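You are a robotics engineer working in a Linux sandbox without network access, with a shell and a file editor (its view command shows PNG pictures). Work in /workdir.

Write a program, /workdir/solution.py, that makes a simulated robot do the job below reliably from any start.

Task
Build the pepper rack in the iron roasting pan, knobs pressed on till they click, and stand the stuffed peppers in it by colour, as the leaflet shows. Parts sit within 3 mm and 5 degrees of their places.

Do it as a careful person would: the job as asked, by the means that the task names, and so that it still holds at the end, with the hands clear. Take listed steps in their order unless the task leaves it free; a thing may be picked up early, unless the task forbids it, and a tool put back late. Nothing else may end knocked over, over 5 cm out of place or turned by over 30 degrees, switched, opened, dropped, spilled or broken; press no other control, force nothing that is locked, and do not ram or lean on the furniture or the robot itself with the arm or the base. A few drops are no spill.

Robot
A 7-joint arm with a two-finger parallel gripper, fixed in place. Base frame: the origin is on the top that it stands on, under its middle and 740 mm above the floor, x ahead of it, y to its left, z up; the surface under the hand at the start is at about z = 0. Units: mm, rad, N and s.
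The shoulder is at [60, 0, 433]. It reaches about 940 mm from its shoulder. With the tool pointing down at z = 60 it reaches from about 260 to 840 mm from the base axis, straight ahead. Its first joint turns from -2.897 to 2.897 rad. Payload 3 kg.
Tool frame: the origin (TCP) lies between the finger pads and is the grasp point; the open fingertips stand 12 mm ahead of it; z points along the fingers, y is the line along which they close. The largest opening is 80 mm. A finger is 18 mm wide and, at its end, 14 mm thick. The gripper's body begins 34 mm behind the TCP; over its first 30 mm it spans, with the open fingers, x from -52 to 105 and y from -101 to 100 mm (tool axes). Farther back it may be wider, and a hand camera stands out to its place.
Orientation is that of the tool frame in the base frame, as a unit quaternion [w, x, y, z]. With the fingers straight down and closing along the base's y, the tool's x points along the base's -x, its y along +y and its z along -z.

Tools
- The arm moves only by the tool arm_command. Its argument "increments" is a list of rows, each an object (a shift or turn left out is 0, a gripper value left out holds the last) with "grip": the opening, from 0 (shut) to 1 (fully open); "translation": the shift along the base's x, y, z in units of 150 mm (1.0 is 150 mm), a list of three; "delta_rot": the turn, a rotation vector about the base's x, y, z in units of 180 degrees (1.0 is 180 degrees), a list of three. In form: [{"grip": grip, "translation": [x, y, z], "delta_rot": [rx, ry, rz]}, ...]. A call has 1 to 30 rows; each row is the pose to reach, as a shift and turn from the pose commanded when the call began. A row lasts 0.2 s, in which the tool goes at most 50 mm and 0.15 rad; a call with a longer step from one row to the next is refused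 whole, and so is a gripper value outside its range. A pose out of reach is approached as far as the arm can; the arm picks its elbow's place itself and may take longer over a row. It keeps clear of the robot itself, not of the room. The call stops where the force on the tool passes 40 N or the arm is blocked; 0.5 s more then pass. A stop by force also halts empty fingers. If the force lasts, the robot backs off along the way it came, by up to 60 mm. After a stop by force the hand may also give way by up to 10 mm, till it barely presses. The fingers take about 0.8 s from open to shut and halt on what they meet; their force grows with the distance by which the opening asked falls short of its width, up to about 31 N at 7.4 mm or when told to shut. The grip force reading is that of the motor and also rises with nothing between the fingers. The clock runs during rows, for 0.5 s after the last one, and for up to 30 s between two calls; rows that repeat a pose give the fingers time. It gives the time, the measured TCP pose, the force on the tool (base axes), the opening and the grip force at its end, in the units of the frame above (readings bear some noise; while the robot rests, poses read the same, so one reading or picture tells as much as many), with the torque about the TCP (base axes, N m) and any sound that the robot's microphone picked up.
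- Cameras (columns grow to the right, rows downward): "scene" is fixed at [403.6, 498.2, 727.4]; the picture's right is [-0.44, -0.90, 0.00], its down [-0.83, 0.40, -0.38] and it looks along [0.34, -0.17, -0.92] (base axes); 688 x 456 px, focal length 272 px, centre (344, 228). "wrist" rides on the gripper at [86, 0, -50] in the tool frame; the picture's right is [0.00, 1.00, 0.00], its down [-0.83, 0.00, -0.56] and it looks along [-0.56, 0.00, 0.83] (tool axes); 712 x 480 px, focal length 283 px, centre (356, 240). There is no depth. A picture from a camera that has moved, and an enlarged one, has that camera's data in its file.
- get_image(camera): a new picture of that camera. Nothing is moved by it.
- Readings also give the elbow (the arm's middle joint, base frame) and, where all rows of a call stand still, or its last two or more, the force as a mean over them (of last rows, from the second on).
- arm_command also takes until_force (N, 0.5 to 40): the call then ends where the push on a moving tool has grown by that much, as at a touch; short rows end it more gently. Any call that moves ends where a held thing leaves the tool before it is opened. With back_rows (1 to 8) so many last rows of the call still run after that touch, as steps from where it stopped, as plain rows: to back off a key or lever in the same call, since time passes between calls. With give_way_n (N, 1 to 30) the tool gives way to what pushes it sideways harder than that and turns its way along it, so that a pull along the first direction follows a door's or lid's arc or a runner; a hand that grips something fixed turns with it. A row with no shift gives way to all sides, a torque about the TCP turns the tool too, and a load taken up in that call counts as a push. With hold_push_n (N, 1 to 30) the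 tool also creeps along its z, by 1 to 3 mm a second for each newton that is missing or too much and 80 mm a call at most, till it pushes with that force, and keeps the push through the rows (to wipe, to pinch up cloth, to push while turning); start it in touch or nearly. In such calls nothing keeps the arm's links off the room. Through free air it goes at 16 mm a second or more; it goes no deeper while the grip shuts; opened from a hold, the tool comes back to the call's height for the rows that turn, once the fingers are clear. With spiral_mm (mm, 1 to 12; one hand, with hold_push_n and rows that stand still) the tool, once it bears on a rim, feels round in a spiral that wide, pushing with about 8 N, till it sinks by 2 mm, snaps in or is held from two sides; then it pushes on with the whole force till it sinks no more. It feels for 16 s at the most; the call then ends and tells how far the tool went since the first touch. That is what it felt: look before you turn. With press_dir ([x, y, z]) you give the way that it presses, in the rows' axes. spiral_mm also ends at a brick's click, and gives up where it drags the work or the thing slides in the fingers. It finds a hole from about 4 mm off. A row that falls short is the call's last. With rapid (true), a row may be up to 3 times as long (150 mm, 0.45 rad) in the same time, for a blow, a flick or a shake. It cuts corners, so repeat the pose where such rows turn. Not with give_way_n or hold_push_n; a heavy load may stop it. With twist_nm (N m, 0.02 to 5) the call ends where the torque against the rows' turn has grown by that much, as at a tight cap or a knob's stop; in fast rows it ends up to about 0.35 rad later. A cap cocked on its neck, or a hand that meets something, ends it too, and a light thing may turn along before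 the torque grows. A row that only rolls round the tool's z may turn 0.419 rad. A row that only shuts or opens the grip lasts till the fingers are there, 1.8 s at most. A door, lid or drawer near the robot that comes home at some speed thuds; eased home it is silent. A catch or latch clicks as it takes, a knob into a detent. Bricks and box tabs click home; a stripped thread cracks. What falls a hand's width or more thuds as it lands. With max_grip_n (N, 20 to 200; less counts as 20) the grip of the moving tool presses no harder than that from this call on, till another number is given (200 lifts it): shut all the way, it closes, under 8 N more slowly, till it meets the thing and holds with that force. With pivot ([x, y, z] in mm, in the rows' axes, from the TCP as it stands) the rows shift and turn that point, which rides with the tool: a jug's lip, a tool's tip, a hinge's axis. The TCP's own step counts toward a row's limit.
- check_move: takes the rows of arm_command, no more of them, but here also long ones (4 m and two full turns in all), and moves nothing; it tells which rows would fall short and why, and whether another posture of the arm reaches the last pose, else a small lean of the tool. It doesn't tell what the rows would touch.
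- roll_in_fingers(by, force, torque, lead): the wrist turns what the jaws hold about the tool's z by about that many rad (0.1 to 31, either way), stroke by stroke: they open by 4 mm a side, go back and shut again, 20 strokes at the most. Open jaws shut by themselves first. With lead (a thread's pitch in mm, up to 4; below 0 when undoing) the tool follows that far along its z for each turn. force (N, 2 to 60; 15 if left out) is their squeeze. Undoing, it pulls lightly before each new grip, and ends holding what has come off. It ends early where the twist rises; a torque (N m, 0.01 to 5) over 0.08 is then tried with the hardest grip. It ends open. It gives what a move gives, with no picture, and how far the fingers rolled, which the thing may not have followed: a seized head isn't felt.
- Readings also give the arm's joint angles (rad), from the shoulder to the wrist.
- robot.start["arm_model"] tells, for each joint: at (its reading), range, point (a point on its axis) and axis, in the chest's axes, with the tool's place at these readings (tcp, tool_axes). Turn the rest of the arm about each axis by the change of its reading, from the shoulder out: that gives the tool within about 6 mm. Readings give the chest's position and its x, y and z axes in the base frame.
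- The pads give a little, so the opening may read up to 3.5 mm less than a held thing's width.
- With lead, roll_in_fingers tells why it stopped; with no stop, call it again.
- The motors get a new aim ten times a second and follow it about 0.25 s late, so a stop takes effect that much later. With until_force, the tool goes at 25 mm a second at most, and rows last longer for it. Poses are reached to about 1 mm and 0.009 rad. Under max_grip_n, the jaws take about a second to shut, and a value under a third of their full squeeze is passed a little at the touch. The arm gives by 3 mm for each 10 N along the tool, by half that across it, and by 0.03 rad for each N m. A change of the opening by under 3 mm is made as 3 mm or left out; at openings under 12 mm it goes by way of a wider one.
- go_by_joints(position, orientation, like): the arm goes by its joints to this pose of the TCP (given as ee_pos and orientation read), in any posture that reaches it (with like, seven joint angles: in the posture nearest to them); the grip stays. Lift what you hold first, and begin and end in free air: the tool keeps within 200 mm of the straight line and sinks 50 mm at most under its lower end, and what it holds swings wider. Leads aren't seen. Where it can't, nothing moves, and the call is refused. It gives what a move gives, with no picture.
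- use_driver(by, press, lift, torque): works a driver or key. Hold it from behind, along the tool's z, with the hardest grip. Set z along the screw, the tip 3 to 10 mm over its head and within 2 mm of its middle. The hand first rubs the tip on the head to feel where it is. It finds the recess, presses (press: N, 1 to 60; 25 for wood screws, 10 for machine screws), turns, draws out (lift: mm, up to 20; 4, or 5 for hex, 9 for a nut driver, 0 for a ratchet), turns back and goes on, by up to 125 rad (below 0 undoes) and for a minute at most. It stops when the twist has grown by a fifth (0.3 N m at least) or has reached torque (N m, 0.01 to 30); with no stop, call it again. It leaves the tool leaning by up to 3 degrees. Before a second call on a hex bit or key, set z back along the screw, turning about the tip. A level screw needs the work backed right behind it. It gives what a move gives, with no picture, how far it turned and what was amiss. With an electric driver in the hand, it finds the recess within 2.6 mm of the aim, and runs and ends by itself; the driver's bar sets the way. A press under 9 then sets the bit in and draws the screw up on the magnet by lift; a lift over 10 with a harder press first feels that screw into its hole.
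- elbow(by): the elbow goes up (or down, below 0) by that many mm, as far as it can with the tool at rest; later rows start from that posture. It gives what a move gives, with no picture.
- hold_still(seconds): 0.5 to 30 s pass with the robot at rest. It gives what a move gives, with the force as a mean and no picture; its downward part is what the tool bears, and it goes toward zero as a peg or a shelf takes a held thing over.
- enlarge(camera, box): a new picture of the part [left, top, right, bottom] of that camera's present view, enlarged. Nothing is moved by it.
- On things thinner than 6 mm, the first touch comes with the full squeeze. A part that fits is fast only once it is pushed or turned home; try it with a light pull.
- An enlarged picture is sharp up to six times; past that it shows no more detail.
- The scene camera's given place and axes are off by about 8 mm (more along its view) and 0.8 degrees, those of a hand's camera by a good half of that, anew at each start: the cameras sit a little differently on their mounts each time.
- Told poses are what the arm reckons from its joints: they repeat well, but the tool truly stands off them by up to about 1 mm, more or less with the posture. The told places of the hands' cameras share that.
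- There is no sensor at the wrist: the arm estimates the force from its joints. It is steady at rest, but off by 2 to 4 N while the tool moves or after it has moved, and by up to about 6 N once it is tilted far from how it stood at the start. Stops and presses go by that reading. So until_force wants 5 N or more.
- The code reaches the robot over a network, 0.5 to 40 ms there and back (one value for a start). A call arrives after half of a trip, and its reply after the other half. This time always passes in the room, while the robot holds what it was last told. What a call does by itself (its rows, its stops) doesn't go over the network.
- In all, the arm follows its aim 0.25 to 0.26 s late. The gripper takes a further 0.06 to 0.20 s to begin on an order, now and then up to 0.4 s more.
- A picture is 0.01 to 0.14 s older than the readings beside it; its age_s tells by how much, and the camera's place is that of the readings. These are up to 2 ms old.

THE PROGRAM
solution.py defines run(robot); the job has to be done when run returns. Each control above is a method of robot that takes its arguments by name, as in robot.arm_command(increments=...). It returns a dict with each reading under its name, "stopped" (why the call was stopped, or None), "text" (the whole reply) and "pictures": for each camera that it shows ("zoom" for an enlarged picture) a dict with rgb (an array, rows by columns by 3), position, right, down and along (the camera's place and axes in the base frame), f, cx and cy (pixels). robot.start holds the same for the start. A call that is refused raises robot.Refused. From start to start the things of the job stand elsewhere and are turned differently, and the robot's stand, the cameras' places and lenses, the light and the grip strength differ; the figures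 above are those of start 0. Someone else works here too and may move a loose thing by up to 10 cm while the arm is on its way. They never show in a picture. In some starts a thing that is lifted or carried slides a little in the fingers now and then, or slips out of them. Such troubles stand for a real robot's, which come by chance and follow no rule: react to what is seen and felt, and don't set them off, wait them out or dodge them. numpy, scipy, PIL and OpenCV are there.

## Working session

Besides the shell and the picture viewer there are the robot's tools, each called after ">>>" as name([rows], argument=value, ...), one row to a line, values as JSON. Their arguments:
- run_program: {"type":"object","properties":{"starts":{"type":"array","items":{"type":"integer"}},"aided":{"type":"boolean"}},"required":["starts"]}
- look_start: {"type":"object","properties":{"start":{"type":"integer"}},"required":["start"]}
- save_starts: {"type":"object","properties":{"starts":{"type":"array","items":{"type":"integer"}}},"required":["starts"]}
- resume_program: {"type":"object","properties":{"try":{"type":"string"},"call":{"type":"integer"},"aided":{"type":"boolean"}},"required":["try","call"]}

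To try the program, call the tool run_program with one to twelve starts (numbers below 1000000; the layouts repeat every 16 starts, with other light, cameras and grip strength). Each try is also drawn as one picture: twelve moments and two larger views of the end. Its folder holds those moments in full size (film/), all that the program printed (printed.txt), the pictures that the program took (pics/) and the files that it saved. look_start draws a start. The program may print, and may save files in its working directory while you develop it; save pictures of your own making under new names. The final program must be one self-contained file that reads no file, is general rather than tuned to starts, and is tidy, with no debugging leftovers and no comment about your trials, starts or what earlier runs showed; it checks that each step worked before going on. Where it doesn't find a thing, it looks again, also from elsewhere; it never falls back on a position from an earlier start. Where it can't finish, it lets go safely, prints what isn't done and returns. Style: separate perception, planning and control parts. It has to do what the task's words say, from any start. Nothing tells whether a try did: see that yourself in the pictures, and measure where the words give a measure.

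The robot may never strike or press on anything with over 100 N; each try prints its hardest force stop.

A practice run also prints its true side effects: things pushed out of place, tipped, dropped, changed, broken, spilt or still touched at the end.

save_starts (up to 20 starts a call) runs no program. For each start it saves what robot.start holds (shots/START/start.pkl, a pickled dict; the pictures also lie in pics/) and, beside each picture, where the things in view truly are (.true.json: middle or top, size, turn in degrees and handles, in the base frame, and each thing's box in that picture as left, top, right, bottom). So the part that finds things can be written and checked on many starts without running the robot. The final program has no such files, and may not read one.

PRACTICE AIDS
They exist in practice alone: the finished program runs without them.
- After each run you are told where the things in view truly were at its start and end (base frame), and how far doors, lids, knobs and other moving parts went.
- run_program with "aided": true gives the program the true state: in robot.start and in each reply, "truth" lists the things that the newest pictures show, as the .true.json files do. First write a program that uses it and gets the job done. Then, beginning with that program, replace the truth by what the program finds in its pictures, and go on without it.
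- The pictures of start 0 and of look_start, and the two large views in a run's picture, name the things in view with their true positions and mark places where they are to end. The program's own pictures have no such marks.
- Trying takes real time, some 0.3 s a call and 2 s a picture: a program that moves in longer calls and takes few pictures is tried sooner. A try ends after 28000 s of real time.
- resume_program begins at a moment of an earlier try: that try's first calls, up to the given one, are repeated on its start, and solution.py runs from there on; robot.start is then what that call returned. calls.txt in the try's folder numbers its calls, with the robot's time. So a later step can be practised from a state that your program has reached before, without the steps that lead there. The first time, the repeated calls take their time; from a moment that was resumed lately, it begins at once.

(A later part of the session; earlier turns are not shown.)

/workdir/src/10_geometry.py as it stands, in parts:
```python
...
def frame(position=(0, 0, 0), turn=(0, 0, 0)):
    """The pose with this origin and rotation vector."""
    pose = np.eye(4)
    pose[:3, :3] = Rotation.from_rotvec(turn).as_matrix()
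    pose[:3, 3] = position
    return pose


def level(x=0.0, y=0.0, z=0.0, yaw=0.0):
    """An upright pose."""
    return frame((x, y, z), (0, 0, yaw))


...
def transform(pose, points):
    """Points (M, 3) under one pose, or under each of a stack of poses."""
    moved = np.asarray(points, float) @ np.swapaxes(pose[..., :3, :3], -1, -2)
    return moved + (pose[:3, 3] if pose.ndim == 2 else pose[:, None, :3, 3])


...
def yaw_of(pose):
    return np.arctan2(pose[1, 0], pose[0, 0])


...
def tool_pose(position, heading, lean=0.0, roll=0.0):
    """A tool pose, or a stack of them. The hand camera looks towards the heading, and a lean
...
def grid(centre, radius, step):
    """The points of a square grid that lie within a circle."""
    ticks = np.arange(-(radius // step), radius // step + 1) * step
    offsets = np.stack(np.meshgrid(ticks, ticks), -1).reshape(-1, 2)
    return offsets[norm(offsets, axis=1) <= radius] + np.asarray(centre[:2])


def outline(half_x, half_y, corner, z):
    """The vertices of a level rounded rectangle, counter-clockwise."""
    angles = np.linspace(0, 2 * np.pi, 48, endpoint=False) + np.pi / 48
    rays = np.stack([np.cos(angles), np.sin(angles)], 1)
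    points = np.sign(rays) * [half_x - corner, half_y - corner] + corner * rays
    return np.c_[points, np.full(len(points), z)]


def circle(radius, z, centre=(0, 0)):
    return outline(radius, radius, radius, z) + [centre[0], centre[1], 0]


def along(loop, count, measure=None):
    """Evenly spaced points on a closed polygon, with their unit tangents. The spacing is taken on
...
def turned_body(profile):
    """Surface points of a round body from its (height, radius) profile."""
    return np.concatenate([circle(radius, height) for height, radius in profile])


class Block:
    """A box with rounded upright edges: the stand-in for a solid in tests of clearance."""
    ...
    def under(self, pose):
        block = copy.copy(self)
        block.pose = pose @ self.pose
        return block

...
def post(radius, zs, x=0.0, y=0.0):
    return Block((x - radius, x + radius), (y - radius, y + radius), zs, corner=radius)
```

```bash
cd /workdir && cat > src/20_things.py <<'E'
# ========================================================================== the things of the job

PAN_FLOOR, PLATE_TOP, PIN_X = 5.0, 2.7, 114.0
RACK_HEIGHT = PAN_FLOOR + 40.0
HOLES = {"yellow": [(-50, 0), (0, 0), (50, 0)],
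         "green": [(x, y) for x in (-25, 25) for y in (-44, 44)],
         "red": [(x, y) for x in (-75, 75) for y in (-44, 44)]}
ALL_HOLES = [hole for holes in HOLES.values() for hole in holes]
PEPPER_PROFILE = [(0, 4), (5, 6.3), (10, 8), (20, 10.6), (30, 12.2), (40, 13.3), (50, 14), (60, 14.2),
                  (64, 14), (67, 13), (69, 10.5), (70, 8)]
KNOB_CAP = [(19.5, 13), (21, 14), (27.3, 14), (29, 13.6), (30.4, 12.6), (31.5, 11.2), (32.2, 9.5), (32.4, 8)]
KNOB_STEM = [(0, 11.9), (19.5, 11.9)]

# Cues weigh the logarithms of red, green and blue so that a thing scores higher than what is beside it.
BRIGHT, DARK, STEEL, BLUE, BROWN = (0.2, 0.3, 0.5), (-0.33, -0.33, -0.33), (-0.7, 0, 1), (0, 0, 1), (1, -1, 0)


class Rim:
    """Sharp edges on the top of a thing, as loops that have the material on their left."""

    def __init__(self, loops, count, cue, sunk=False):
        self.points, self.tangents = map(np.concatenate, zip(*[along(loop, count) for loop in loops]))
        self.cue, self.sunk = cue, sunk

    def trace(self, pose, view):
        """Points and tangents of the edges that show. A hole's far rim merges with its wall."""
        if not self.sunk:
            return self.points, self.tangents
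        sight = transform(inverse(pose), view.eye) - self.points
        facing = self.tangents[:, 1] * sight[:, 0] - self.tangents[:, 0] * sight[:, 1]
        near = facing < 0.1 * np.abs(sight[:, 2])
        return self.points[near], self.tangents[near]


class Silhouette:
    """The outline of a thing made of convex pieces, each given by its surface points."""

    def __init__(self, pieces, count, cue=None):
        self.pieces, self.count, self.cue = pieces, count, cue

    def trace(self, pose, view):
        pixels = [view.project(transform(pose, piece)).astype(np.float32) for piece in self.pieces]
        corners = [cv2.convexHull(uv, clockwise=True, returnPoints=False)[:, 0] for uv in pixels]
        traced = []
        for own, piece in enumerate(self.pieces):
            points, tangents = along(piece[corners[own]], self.count, pixels[own][corners[own]])
            outer = np.ones(len(points), bool)
            for other in set(range(len(self.pieces))) - {own}:
                polygon = pixels[other][corners[other]]
                outer &= [cv2.pointPolygonTest(polygon, tuple(uv), True) < -1
                          for uv in view.project(transform(pose, points)).tolist()]
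            traced.append((points[outer], tangents[outer]))
        return tuple(map(np.concatenate, zip(*traced)))


class Probes:
    """Pairs of spots, one on a thing and one beside it, by whose contrast it is searched for."""

    def __init__(self, loops, count, gap, cue, scale=0.25):
        points, tangents = map(np.concatenate, zip(*[along(loop, count) for loop in loops]))
        outward = np.cross(tangents, (0, 0, 1))
        self.spots = np.stack([points - gap * outward, points + gap * outward])
        self.gap, self.cue, self.scale = gap, cue, scale


@dataclass(eq=False)
class Grasp:
    """A way to hold a part: the tool's pose in the part's frame, and what goes with it."""
    tool: np.ndarray
    opening: float
    width: float
    cost: float


@dataclass(eq=False)
class Kind:
    """What is known of one kind of thing. Its frame is upright, with the origin at its foot."""
    name: str
    blocks: list
    pieces: list
    edges: list
    probes: Probes
    rest_height: float = 0.0
    round: bool = False
    edges_in_hand: list = field(default_factory=list)
    grasps: list = field(default_factory=list)
    holder: list = field(default_factory=list)
    hover: float = 70.0
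    squeeze: float = 200.0
    push: float = 10.0

    @property
    def turns(self):
        """The turns about its upright axis that leave it as it is."""
        return np.array([level(yaw=yaw) for yaw in np.arange(0, 2 * np.pi - 0.01, np.pi / 12 if self.round else np.pi)])

    @property
    def middle(self):
        heights = np.concatenate(self.pieces)[:, 2]
        return np.array([0, 0, (heights.min() + heights.max()) / 2])


def box_corners(xs, ys, zs):
    return np.array([(x, y, z) for x in xs for y in ys for z in zs], float)


def grasps_at(point, headings, leans, opening, width, cost=0.0):
    """Grasps about one point; the more the hand leans, the more it costs."""
    return [Grasp(tool_pose(point, np.radians(heading), np.radians(lean)), opening, width, cost + abs(lean) / 25)
            for heading in headings for lean in leans]


def hole_loops(z):
    return [circle(15.85, z, hole)[::-1] for hole in ALL_HOLES]


def make_pan():
    wall = np.concatenate([outline(134, 79, 11.5, 0), outline(135, 80, 12.4, 16.3), outline(134, 79, 11.4, 18.7),
                           outline(131.8, 76.8, 9.2, 20)])
    blocks = [Block((-135, 135), (-80, 80), (0, PAN_FLOOR), corner=12)]
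    for side in (-1, 1):
        blocks += [Block((-135, 135), (72 * side, 80 * side), (0, 20)),
                   Block((104 * side, 135 * side), (-80, 80), (0, 20))]
    return Kind("pan", blocks, [wall], [Silhouette([wall], 160, DARK)],
                Probes([outline(135, 80, 12, 17)], 48, 10, DARK))


def make_leaflet():
    """An A3 card that leans back on a prop; the origin is the middle of its lower edge."""
    slope = frame(turn=(np.radians(60), 0, 0))
    sheet = outline(210, 148.5, 0.5, 0) + (0, 148.5, 0)
    probes = Probes([sheet], 48, 18, BRIGHT)
    probes.spots = transform(slope, probes.spots.reshape(-1, 3)).reshape(2, -1, 3)
    blocks = [Block((-214, 214), (-3, 301), (-25, 3), pose=slope), Block((-214, 214), (120, 200), (0, 200))]
    return Kind("leaflet", blocks, [transform(slope, sheet)], [Rim([transform(slope, sheet)], 140, BRIGHT)], probes)


def make_leg():
    body = box_corners((-4, 4), (-55, 55), (0, 40))
    pin = turned_body([(40, 4), (55, 4), (60, 1.7)])
    face = outline(3.45, 54.4, 0.1, 40)
    grasps = grasps_at((0, 0, 32), (90, 270), (0, -15, -30, -40, 15), 28, 8)
    for shift in (-25, 25):
        grasps += grasps_at((0, shift, 32), (90, 270), (0, -15, -30, 15), 28, 8, cost=1.0)
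    grasps += grasps_at((0, 0, 54), range(0, 360, 30), (0,), 28, 8, cost=3.0)
    return Kind("leg", [Block((-4, 4), (-55, 55), (0, 40)), post(4, (40, 60))], [body, pin],
                [Rim([face], 160, STEEL)], Probes([face], 32, 3.6, STEEL, 0.15), rest_height=8.0,
                edges_in_hand=[Silhouette([body, pin], 120)], grasps=grasps,
                holder=[Block((-10, 10), (-62, 62), (-8, 16))])


def make_plate():
    spans = [((-128, 128), (-68, 68), (0, PLATE_TOP))]
    spans += [((-128, 128), (65 * side, 68 * side), (0, 13)) for side in (-1, 1)]
    grasps = grasps_at((0, 0, 3), (90, 270), (0,), 80, 68.5) + grasps_at((0, 0, 5), (90, 270), (-10,), 80, 68.5, 1.0)
    for shift in (-25, 25):
        grasps += grasps_at((shift, 0, 5), (90, 270), (0, -10, -18), 35, 18.5, cost=2.0)
    return Kind("plate", [Block(*span) for span in spans], [box_corners(*span) for span in spans],
                [Rim(hole_loops(PLATE_TOP), 32, BLUE, sunk=True)], Probes(hole_loops(PLATE_TOP), 5, 7, BLUE),
                rest_height=22.0, edges_in_hand=[Rim(hole_loops(PLATE_TOP), 48, None, sunk=True)], grasps=grasps,
                holder=[Block((-100, 100), (-80, 80), (-22, 0))], hover=65.0)


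def make_knob():
    pieces = [turned_body(KNOB_CAP), turned_body(KNOB_STEM)]
    return Kind("knob", [post(14, (0, 32))], pieces, [Silhouette(pieces, 60)],
                Probes([circle(14.5, 27)], 12, 6.5, BROWN, 0.15), rest_height=8.0, round=True,
                edges_in_hand=[Silhouette(pieces, 80)], grasps=grasps_at((0, 0, 25), (0,), (0, -12, -24, -36), 46, 27))


def make_pepper():
    body, filling = turned_body(PEPPER_PROFILE), circle(8.7, 70)
    return Kind("pepper", [post(14.3, (0, 70))], [body], [Rim([filling], 40, BLUE)],
                Probes([filling], 12, 3.2, BLUE, 0.5), rest_height=5.0, round=True,
                edges_in_hand=[Silhouette([body], 140)],
                grasps=grasps_at((0, 0, 63), (0,), (0, -10, -20, -27, -34), 39, 27),
                holder=[post(42, (-5, 30))], hover=85.0, squeeze=20.0, push=6.0)


PAN, LEAFLET, LEG, PLATE, KNOB, PEPPER = (make() for make in (make_pan, make_leaflet, make_leg, make_plate,
                                                              make_knob, make_pepper))
RACK_HOLES = Rim(hole_loops(RACK_HEIGHT + PLATE_TOP), 32, BLUE, sunk=True)

# The leaflet's steps: the kind of part, its colour, and its seats in the pan's frame.
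STEPS = [(LEG, None, [level(x, 0, PAN_FLOOR) for x in (-PIN_X, PIN_X)]),
         (PLATE, None, [level(0, 0, RACK_HEIGHT)]),
         (KNOB, None, [level(x, 0, RACK_HEIGHT + 3) for x in (-PIN_X, PIN_X)])]
STEPS += [(PEPPER, colour, [level(x, y, PAN_FLOOR) for x, y in holes]) for colour, holes in HOLES.items()]

# The table, and the robot's own platform, column and pole.
STAND = [Block((-200, 165), (-130, 230), (0, 110)), post(82, (0, 420), x=60), post(45, (0, 900), x=-150, y=170)]
TABLE = Block((-2000, 2000), (-2000, 2000), (-200, 0))


def finger_spans(opening):
    """The pads and shanks of the fingers in the tool's frame."""
    spans = []
    for side in (-1, 1):
        face = side * opening / 2
        spans += [((-9, 9), (face, face + side * 14.5), (-8, 12)),
                  ((-9, 9), (face + side * 4, face + side * 20), (-16, -8)),
                  ((-10, 10), (face + side * 6, face + side * 27), (-36, -16))]
    return spans


HAND = [Block((-22, 22), (-101, 101), (-100, -35), corner=15), Block((-52, -20), (-20, 20), (-88, -45)),
        Block((-16, 16), (-17, 17), (-30, 2), pose=frame((86, 0, -50), (0, np.radians(-34), 0))),
        Block((20, 100), (-10, 10), (-110, -70)), post(48, (-250, -100))]


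@dataclass(eq=False)
class Thing:
    kind: Kind
    pose: np.ndarray
    colour: str = None
    seat: np.ndarray = None

    @property
    def name(self):
        return f"{self.colour} {self.kind.name}" if self.colour else self.kind.name

    @property
    def middle(self):
        return transform(self.pose, self.kind.middle)

    def blocks(self):
        return [block.under(self.pose) for block in self.kind.blocks]

    def pieces(self):
        return [transform(self.pose, piece) for piece in self.kind.pieces]


class World:
    """Where the program believes that things are."""

    def __init__(self):
        self.pan = None
        self.leaflet = None
        self.loose = []
        self.built = []
        self.holders = {}

    def things(self, *left_out):
        known = [self.pan, self.leaflet] + self.loose + self.built
        return [thing for thing in known if thing is not None and thing not in left_out]

    def obstacles(self, *left_out):
        blocks = [block for thing in self.things(*left_out) for block in thing.blocks()]
        return [TABLE] + STAND + blocks + [block for holder in self.holders.values() for block in holder]

    def screens(self, *left_out):
        """The convex pieces that may hide things from a camera."""
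        return [piece for thing in self.things(*left_out) for piece in thing.pieces()]

    def supply(self, kind, colour=None):
        return [part for part in self.loose if part.kind is kind and colour in (None, part.colour)]

    def note_holder(self, part):
        self.holders[part] = [block.under(part.pose) for block in part.kind.holder]

    def move_pan(self, pose):
        self.pan.pose = pose
        for part in self.built:
            part.pose = pose @ part.seat

    @property
    def rack_edges(self):
        return PAN.edges + [RACK_HOLES] * any(part.kind is PLATE for part in self.built)


E
cat > src/30_perception.py <<'E'
# ===================================================================================== perception

# How far a fitted pose may go from its first guess: shifts along and turns about three axes.
SLIDING = (20, 20, 0, 0, 0, 0.2)
SHIFTING = (20, 20, 0, 0, 0, 0)
MOUNT_ERROR = (5, 5, 5, 0.015, 0.015, 0.015)
FIXED = (0, 0, 0, 0, 0, 0)


def camera_pose(picture):
    """The told pose of a picture's camera: x right, y down, z along its view."""
    axes = np.array([picture["right"], picture["down"], picture["along"]], float).T
    return frame(picture["position"], Rotation.from_matrix(axes).as_rotvec())


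class Camera:
    def __init__(self, mount):
        self.mount = mount


class View:
    """A picture, with the pose of its camera's carrier and a mask of the parts that can be used."""

    def __init__(self, picture, camera, carrier):
        self.rgb = np.asarray(picture["rgb"], np.uint8)
        self.focal, self.centre = picture["f"], np.array([picture["cx"], picture["cy"]]) - 0.5
        self.camera, self.carrier = camera, carrier
        self.mask = np.zeros(self.rgb.shape[:2], np.uint8)
        self.mask[3:-3, 3:-3] = 1

    @property
    def pose(self):
        return self.carrier @ self.camera.mount

    @property
    def eye(self):
        return self.pose[:3, 3]

    def project(self, points, mount_error=np.eye(4)):
        local = transform(inverse(self.pose @ mount_error), points)
        return self.centre + self.focal * local[..., :2] / np.maximum(local[..., 2:], 5)

    def scale_at(self, point):
        """Pixels per mm."""
        return self.focal / max(transform(inverse(self.pose), point)[2], 20)

    def without(self, pieces, above=-np.inf):
        """This view, less what these convex pieces hide of things at or below a height."""
        view = copy.copy(self)
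        view.mask = self.mask.copy()
        for piece in pieces:
            if piece[:, 2].max() > above + 2 and (transform(inverse(self.pose), piece)[:, 2] > 5).any():
                pixels = np.clip(self.project(np.maximum(piece, (-np.inf, -np.inf, above))), -2e4, 2e4)
                polygon = cv2.convexHull(pixels.astype(np.int32))
                cv2.fillConvexPoly(view.mask, polygon, 0)
                cv2.polylines(view.mask, [polygon], True, 0, 7)
        return view

    def lookup(self, image, pixels):
        height, width = self.mask.shape
        return image[np.clip(pixels[..., 1] + 0.5, 0, height - 1).astype(int),
                     np.clip(pixels[..., 0] + 0.5, 0, width - 1).astype(int)]

    def shows(self, points):
        return self.lookup(self.mask, self.project(points)) > 0

    def tone(self, cue):
        """The cue's value in each pixel, or NaN where the view can't be used."""
        tone = np.log(cv2.GaussianBlur(self.rgb.astype(np.float32), (0, 0), 0.7) + 10) @ np.float32(cue)
        return np.where(self.mask > 0, tone, np.float32(np.nan))


@dataclass
class Fit:
    """A fitted pose, the share of the edge points in view that bear it out, and how many those are."""
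    pose: np.ndarray
    support: float
    count: int
    mount_error: np.ndarray = None


def match_edge(edge, pose, view, screens, reach):
    """Look across a modelled edge, up to `reach` mm, for the step in the picture that it belongs to.
    Gives the model's points in view, the pixels found for them (NaN: none) and the edge's normals."""
    points, tangents = edge.trace(pose, view)
    placed = transform(pose, points)
    shown = view.without(screens, placed[:, 2].mean()).shows(placed) if len(points) else []
    if not np.any(shown):
        return np.zeros((0, 3)), np.zeros((0, 2)), np.zeros((0, 2))
    points, tangents, placed = points[shown], tangents[shown], placed[shown]
    pixels = view.project(placed)
    direction = view.project(transform(pose, points + 0.05 * tangents)) - pixels
    direction /= norm(direction, axis=1, keepdims=True) + 1e-12
    normals = direction[:, ::-1] * (-1, 1)

    span = max(2.0, reach * view.scale_at(placed.mean(0)))
    steps = np.arange(-span - 3, span + 3.01, 0.5)
    profiles = 0
    for aside in (-1, 0, 1):
        spots = np.float32(pixels[:, None] + steps[:, None] * normals[:, None] + aside * direction[:, None])
        profiles += (cv2.remap(view.rgb, spots, None, cv2.INTER_CUBIC, borderMode=cv2.BORDER_REPLICATE) / 255) ** 2.2 / 3
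    slopes = ndimage.gaussian_filter1d(profiles, 1.8, axis=1, order=1)
    slopes /= ndimage.gaussian_filter1d(profiles, 8, axis=1) + 0.004
    response = norm(slopes, axis=2) / 1.7 if edge.cue is None else -slopes @ edge.cue
    peaks = (response >= np.roll(response, 1, 1)) & (response > np.roll(response, -1, 1)) & (np.abs(steps) <= span)
    merit = np.where(peaks & (response > 0.012), response * np.exp(-0.5 * (steps / span) ** 2), 0)
    best = np.clip(merit.argmax(1), 1, len(steps) - 2)
    offsets = np.where(merit.max(1) > 0, steps[best], np.nan)

    # The dividing by brightness pulls a peak to its dark side; the plain slope tells where the step is.
    rows = np.arange(len(points))[:, None]
    plain = ndimage.gaussian_filter1d(profiles, 1.8, axis=1, order=1)
    plain = np.einsum("psc,pc->ps", plain, slopes[rows[:, 0], best])
    near = np.clip(best[:, None] + np.arange(-3, 4), 1, len(steps) - 2)
    top = near[rows[:, 0], plain[rows, near].argmax(1)]
    before, at, after = plain[rows, top[:, None] + (-1, 0, 1)].T
    offsets += steps[top] - steps[best] + np.clip(0.25 * (before - after) / np.minimum(before - 2 * at + after, -1e-12), -0.5, 0.5)
    return points, pixels + offsets[:, None] * normals, normals


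def fit(edges, guess, views, screens=(), freedom=SLIDING, slack=4.0, pivot=None, mount_freedom=FIXED):
    """Move a pose till its edges lie on those in the views. It shifts along and turns about the axes
    of `pivot` (upright through its origin by default), and may be `slack` mm off at first."""
    pivot = level(*guess[:3, 3]) if pivot is None else pivot
    spread = np.r_[freedom, mount_freedom].astype(float)
    free = spread > 0

    def poses(values):
        change = np.zeros(12)
        change[free] = values * spread[free]
        return pivot @ frame(change[:3], change[3:6]) @ inverse(pivot) @ guess, frame(change[6:9], change[9:])

    def misses(values, matches):
        pose, mount_error = poses(values)
        return [((view.project(transform(pose, points), mount_error) - found) * normals).sum(1)
                for view, (points, found, normals) in matches]

    def residuals(values, matches):
        return np.r_[np.nan_to_num(np.concatenate(misses(values, matches))), 0.5 * values]

    values = np.zeros(free.sum())
    rounds = [slack] + [reach for reach in (8, 4, 2, 1) if reach < slack] + [1]
    for reach in rounds:
        pose, mount_error = poses(values)
        adjusted = [copy.copy(view) for view in views]
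        for view in adjusted:
            view.camera = Camera(view.camera.mount @ mount_error)
        matches = [(view, match_edge(edge, pose, seen, screens, reach))
                   for view, seen in zip(views, adjusted) for edge in edges]
        scale = np.mean([view.scale_at(pose[:3, 3]) for view in views])
        values = least_squares(residuals, values, args=(matches,), loss="cauchy",
                               f_scale=max(0.5, reach * scale / 4), max_nfev=12).x
    pose, mount_error = poses(values)
    close = np.concatenate([np.abs(miss) < max(1.0, 0.5 * view.scale_at(pose[:3, 3]))
                            for miss, (view, _) in zip(misses(values, matches), matches)])
    return Fit(pose, close.mean() if len(close) else 0.0, int(close.sum()), mount_error)


def contrast(probes, tones, pose, shifts, stride=1):
    """How well the probes tell a thing from its surroundings (up to 1), for each level shift of a pose."""
    spots = transform(pose, probes.spots[:, ::stride].reshape(-1, 3))
    total, count = 0.0, 0.25 * len(spots) / 2
    for view, tone in tones:
        to_camera = inverse(view.pose)
        local = np.float32(transform(to_camera, spots)) + np.float32(shifts @ to_camera[:3, :2].T)[:, None]
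        pixels = np.float32(view.centre) + view.focal * local[..., :2] / np.maximum(local[..., 2:], 5)
        on, beside = np.split(view.lookup(tone, pixels), 2, axis=1)
        votes = np.tanh((on - beside) / probes.scale)
        total, count = total + np.nansum(votes, axis=1), count + np.isfinite(votes).sum(1)
    return total / count


def search(probes, views, screens, stance, centres, yaws, count=1, apart=20.0):
    """The best few (score, pose) among a stance turned to each yaw and shifted to each centre."""
    height = transform(stance, probes.spots[0])[:, 2].mean()
    tones = [(view, view.without(screens, height).tone(probes.cue)) for view in views]
    centres = centres[np.any([view.shows(np.c_[centres, np.full(len(centres), height)]) for view in views], axis=0)]
    if not len(centres):
        return []
    candidates = []
    for yaw in yaws:
        turned = level(yaw=yaw) @ stance
        rough = contrast(probes, tones, turned, centres, stride=max(1, probes.spots.shape[1] // 7))
        likely = centres[np.argsort(-rough)[:max(100, len(centres) // 40)]]
        candidates.append(np.c_[contrast(probes, tones, turned, likely), likely, np.full(len(likely), yaw)])
    candidates, best = np.concatenate(candidates), []
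    while len(candidates) and len(best) < count:
        score, x, y, yaw = candidates[candidates[:, 0].argmax()]
        best.append((score, level(x, y, 0, yaw) @ stance))
        candidates = candidates[norm(candidates[:, 1:3] - (x, y), axis=1) > apart]
    return best


def colour_at(views, points):
    """The median logarithms of red, green and blue at these points."""
    samples = np.concatenate([view.lookup(view.rgb, view.project(points))[view.shows(points)] for view in views])
    return np.median(np.log(samples + 10.0), axis=0) if len(samples) else np.zeros(3)


def pepper_colour(logs):
    red, green, blue = logs
    if max(red, green) - blue < 0.3:
        return None
    if red - green > 0.6:
        return "red"
    return "green" if green > red else "yellow" if green - blue > 0.5 else None


def find(kind, views, screens, centre, radius, count=1, yaws=None):
    """Up to `count` upright things of a kind within a circle, the clearest first."""
    gap = kind.probes.gap
    if yaws is None:
        size = norm(kind.probes.spots[0, :, :2], axis=1).max()
        yaws = [0.0] if kind.round else np.arange(0, 2 * np.pi if kind is LEAFLET else np.pi, 1.2 * gap / size)
    found = []
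    for score, pose in search(kind.probes, views, screens, level(z=kind.rest_height), grid(centre, radius, 0.8 * gap),
                              yaws, count=2 * count + 2):
        if score < 0.3:
            break
        result = fit(kind.edges, pose, views, screens, SHIFTING if kind.round else SLIDING, slack=1.2 * gap)
        thing = Thing(kind, result.pose)
        if kind is PEPPER:
            thing.colour = pepper_colour(colour_at(views, transform(thing.pose, circle(12, 68))))
        found.append((score, result, thing))
    return found


E
cat > dev/lib.py <<'E'
import glob,pickle,json,os,time,sys
import numpy as np
for _f in sorted(glob.glob('/workdir/src/*.py')): exec(compile(open(_f).read(),_f,'exec'))
np.set_printoptions(suppress=True,linewidth=200,precision=2)
def draw(view,items,size=None):
    im=view.rgb[:,:,::-1].copy(); im[view.mask==0]=(im[view.mask==0]*0.6+[60,0,60]).astype(np.uint8)
    for edges,pose in items:
        for e in edges:
            P,_=e.trace(pose,view)
            for u in view.project(transform(pose,P)):
                if abs(u).max()<3000: cv2.circle(im,tuple((u*16).astype(int).tolist()),12,(255,255,0),-1,cv2.LINE_AA,4)
    return im if size is None else cv2.resize(im,size,interpolation=cv2.INTER_AREA)
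def sheet(ims,cols,out='/workdir/m0.png'):
    ims=[cv2.resize(i,ims[0].shape[1::-1]) for i in ims]
    while len(ims)%cols: ims.append(0*ims[0])
    cv2.imwrite(out,np.vstack([np.hstack(ims[i:i+cols]) for i in range(0,len(ims),cols)]))
def label(im,t): cv2.putText(im,str(t),(3,16),0,0.55,(255,0,255),2); return im
def xyt(T): return np.r_[T[:3,3],np.degrees(yaw_of(T))].round(1)
E
cat > dev/t1.py <<'E'
exec(open('dev/lib.py').read())
ims=[]; out={}
for i in range(16):
    s=pickle.load(open(f'shots/{i}/start.pkl','rb')); p=s['pictures']['scene']; v=View(p,Camera(camera_pose(p)),np.eye(4))
    t=time.time(); F=find(LEAFLET,[v],[],(400,0),750); t1=time.time()-t
    lf=max(F,key=lambda f:f[0]*f[1].support)[2]
    t=time.time(); P=find(PAN,[v],lf.pieces(),(300,0),600); t2=time.time()-t
    t=time.time(); Q=find(PLATE,[v],lf.pieces(),(300,0),700); t3=time.time()-t
    print(i,'leaf',round(t1,1),[(round(float(a),2),round(float(b.support),2)) for a,b,c in F],xyt(lf.pose),'pan',round(t2,1),[(round(float(a),2),round(float(b.support),2)) for a,b,c in P],'plate',round(t3,1),[(round(float(a),2),round(float(b.support),2)) for a,b,c in Q])
    out[i]=lf.pose
    ims.append(label(draw(v,[(c.kind.edges,c.pose) for c in [lf]+[x[2] for x in P[:1]+Q[:1]]],(516,342)),i))
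sheet(ims,4); pickle.dump(out,open('dev/leaflets.pkl','wb'))
E
python3 dev/t1.py
```

```text
0 leaf 0.3 [(0.57, 0.56), (0.55, 0.56), (0.46, 0.56), (0.43, 0.79)] [ 721.7   33.8    0.  -125.1] pan 0.3 [(0.79, 1.0), (0.55, 0.64), (0.47, 0.66), (0.46, 0.75)] plate 0.8 [(0.63, 0.83), (0.51, 0.63), (0.51, 0.67), (0.45, 0.39)]
1 leaf 0.4 [(0.65, 1.0), (0.56, 1.0), (0.45, 0.37), (0.45, 0.42)] [ 466.3 -167.7    0.  -125.6] pan 0.4 [(0.78, 0.79), (0.62, 0.49), (0.61, 0.87), (0.6, 0.84)] plate 1.1 [(0.8, 1.0), (0.62, 0.72), (0.62, 0.75), (0.61, 0.74)]
2 leaf 0.3 [(0.7, 0.71), (0.64, 0.71), (0.62, 0.71), (0.57, 0.49)] [ 554.9 -125.5    0.  -136.7] pan 0.4 [(0.79, 0.9), (0.5, 0.48), (0.5, 0.53), (0.5, 0.6)] plate 1.1 [(0.74, 0.96), (0.59, 0.81), (0.54, 0.73), (0.48, 0.73)]
3 leaf 0.3 [(0.58, 0.78), (0.55, 0.78), (0.43, 0.27), (0.42, 0.78)] [ 439.  -251.     0.  -133.9] pan 0.4 [(0.79, 0.79), (0.57, 0.72), (0.56, 0.48), (0.56, 0.71)] plate 1.0 [(0.8, 1.0), (0.65, 0.73), (0.63, 0.77), (0.62, 0.82)]
4 leaf 0.3 [(0.61, 0.71), (0.52, 0.76), (0.51, 0.38), (0.5, 0.71)] [ 718.4   52.8    0.  -128.3] pan 0.3 [(0.78, 0.84), (0.51, 0.6), (0.49, 0.44), (0.49, 0.44)] plate 0.9 [(0.73, 0.91), (0.56, 0.77), (0.55, 0.73), (0.52, 0.73)]
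5 leaf 0.3 [(0.57, 0.49), (0.55, 0.49), (0.51, 0.7), (0.47, 0.3)] [486.  157.3   0.  -84.9] pan 0.3 [(0.57, 0.55), (0.53, 0.69), (0.53, 0.61), (0.5, 0.57)] plate 0.9 [(0.76, 0.76), (0.56, 0.72), (0.55, 0.61), (0.54, 0.62)]
6 leaf 0.3 [(0.59, 0.57), (0.57, 0.59), (0.55, 0.49), (0.54, 0.44)] [ 939.8 -437.6    0.   170.7] pan 0.4 [(0.79, 0.51), (0.52, 0.41), (0.52, 0.41), (0.5, 0.63)] plate 1.1 [(0.6, 0.73), (0.45, 0.56), (0.44, 0.49), (0.44, 0.6)]
7 leaf 0.3 [(0.64, 0.62), (0.57, 0.62), (0.5, 0.62), (0.49, 0.49)] [ 531.5 -120.7    0.  -144.3] pan 0.4 [(0.79, 1.0), (0.5, 0.5), (0.49, 0.71), (0.49, 0.43)] plate 1.1 [(0.78, 0.99), (0.59, 0.75), (0.58, 0.74), (0.52, 0.73)]
8 leaf 0.3 [(0.7, 0.53), (0.63, 0.53), (0.56, 0.53), (0.52, 0.53)] [ 733.9   83.6    0.  -128. ] pan 0.4 [(0.79, 1.0), (0.51, 0.95), (0.5, 0.54), (0.5, 0.61)] plate 1.2 [(0.77, 0.99), (0.59, 0.83), (0.57, 0.82), (0.53, 0.73)]
9 leaf 0.3 [(0.6, 0.69), (0.58, 0.69), (0.52, 0.69), (0.51, 0.69)] [ 736.7  100.2    0.  -135.3] pan 0.4 [(0.79, 0.99), (0.49, 0.51), (0.49, 0.48), (0.48, 0.52)] plate 1.0 [(0.74, 0.96), (0.59, 0.76), (0.59, 0.84), (0.57, 0.58)]
10 leaf 0.3 [(0.66, 0.71), (0.64, 0.71), (0.64, 0.71), (0.61, 0.71)] [659.7  48.9   0.  -43.4] pan 0.3 [(0.79, 1.0), (0.59, 0.75), (0.53, 0.85), (0.5, 0.34)] plate 0.9 [(0.6, 0.89), (0.47, 0.39), (0.45, 0.77), (0.43, 0.68)]
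11 leaf 0.4 [(0.52, 0.42), (0.51, 0.42), (0.45, 0.61), (0.43, 0.46)] [693.2 513.9   0.  -90.3] pan 0.4 [(0.79, 0.82), (0.51, 0.41), (0.51, 0.56), (0.48, 0.55)] plate 1.1 [(0.71, 0.93), (0.55, 0.76), (0.54, 0.6), (0.52, 0.75)]
12 leaf 0.3 [(0.6, 0.56), (0.51, 0.57), (0.47, 0.79), (0.46, 0.52)] [-213.3   74.     0.    89.7] pan 0.4 [(0.79, 1.0), (0.59, 0.84), (0.55, 0.47), (0.52, 0.61)] plate 1.1 [(0.79, 1.0), (0.6, 0.75), (0.6, 0.75), (0.59, 0.68)]
13 leaf 0.4 [(0.45, 0.26), (0.45, 0.38), (0.45, 0.21), (0.45, 0.36)] [ 250.9  389.5    0.  -135.6] pan 0.4 [(0.67, 0.94), (0.53, 0.49), (0.48, 0.46), (0.48, 0.53)] plate 1.2 [(0.62, 0.67), (0.53, 0.57), (0.5, 0.52), (0.47, 0.57)]
14 leaf 0.3 [(0.63, 0.65), (0.57, 0.67), (0.51, 0.65), (0.46, 0.57)] [ 468.6 -212.     0.  -131.6] pan 0.4 [(0.78, 0.99), (0.59, 0.72), (0.56, 0.66), (0.53, 0.6)] plate 1.2 [(0.8, 0.95), (0.66, 0.83), (0.6, 0.73), (0.59, 0.66)]
15 leaf 0.3 [(0.65, 0.89), (0.54, 0.47), (0.48, 0.89), (0.47, 0.44)] [474.7 233.7   0.  -85.5] pan 0.3 [(0.8, 0.76), (0.71, 0.69), (0.58, 0.79), (0.58, 0.63)] plate 0.9 [(0.8, 1.0), (0.62, 0.82), (0.61, 0.77), (0.58, 0.74)]
```

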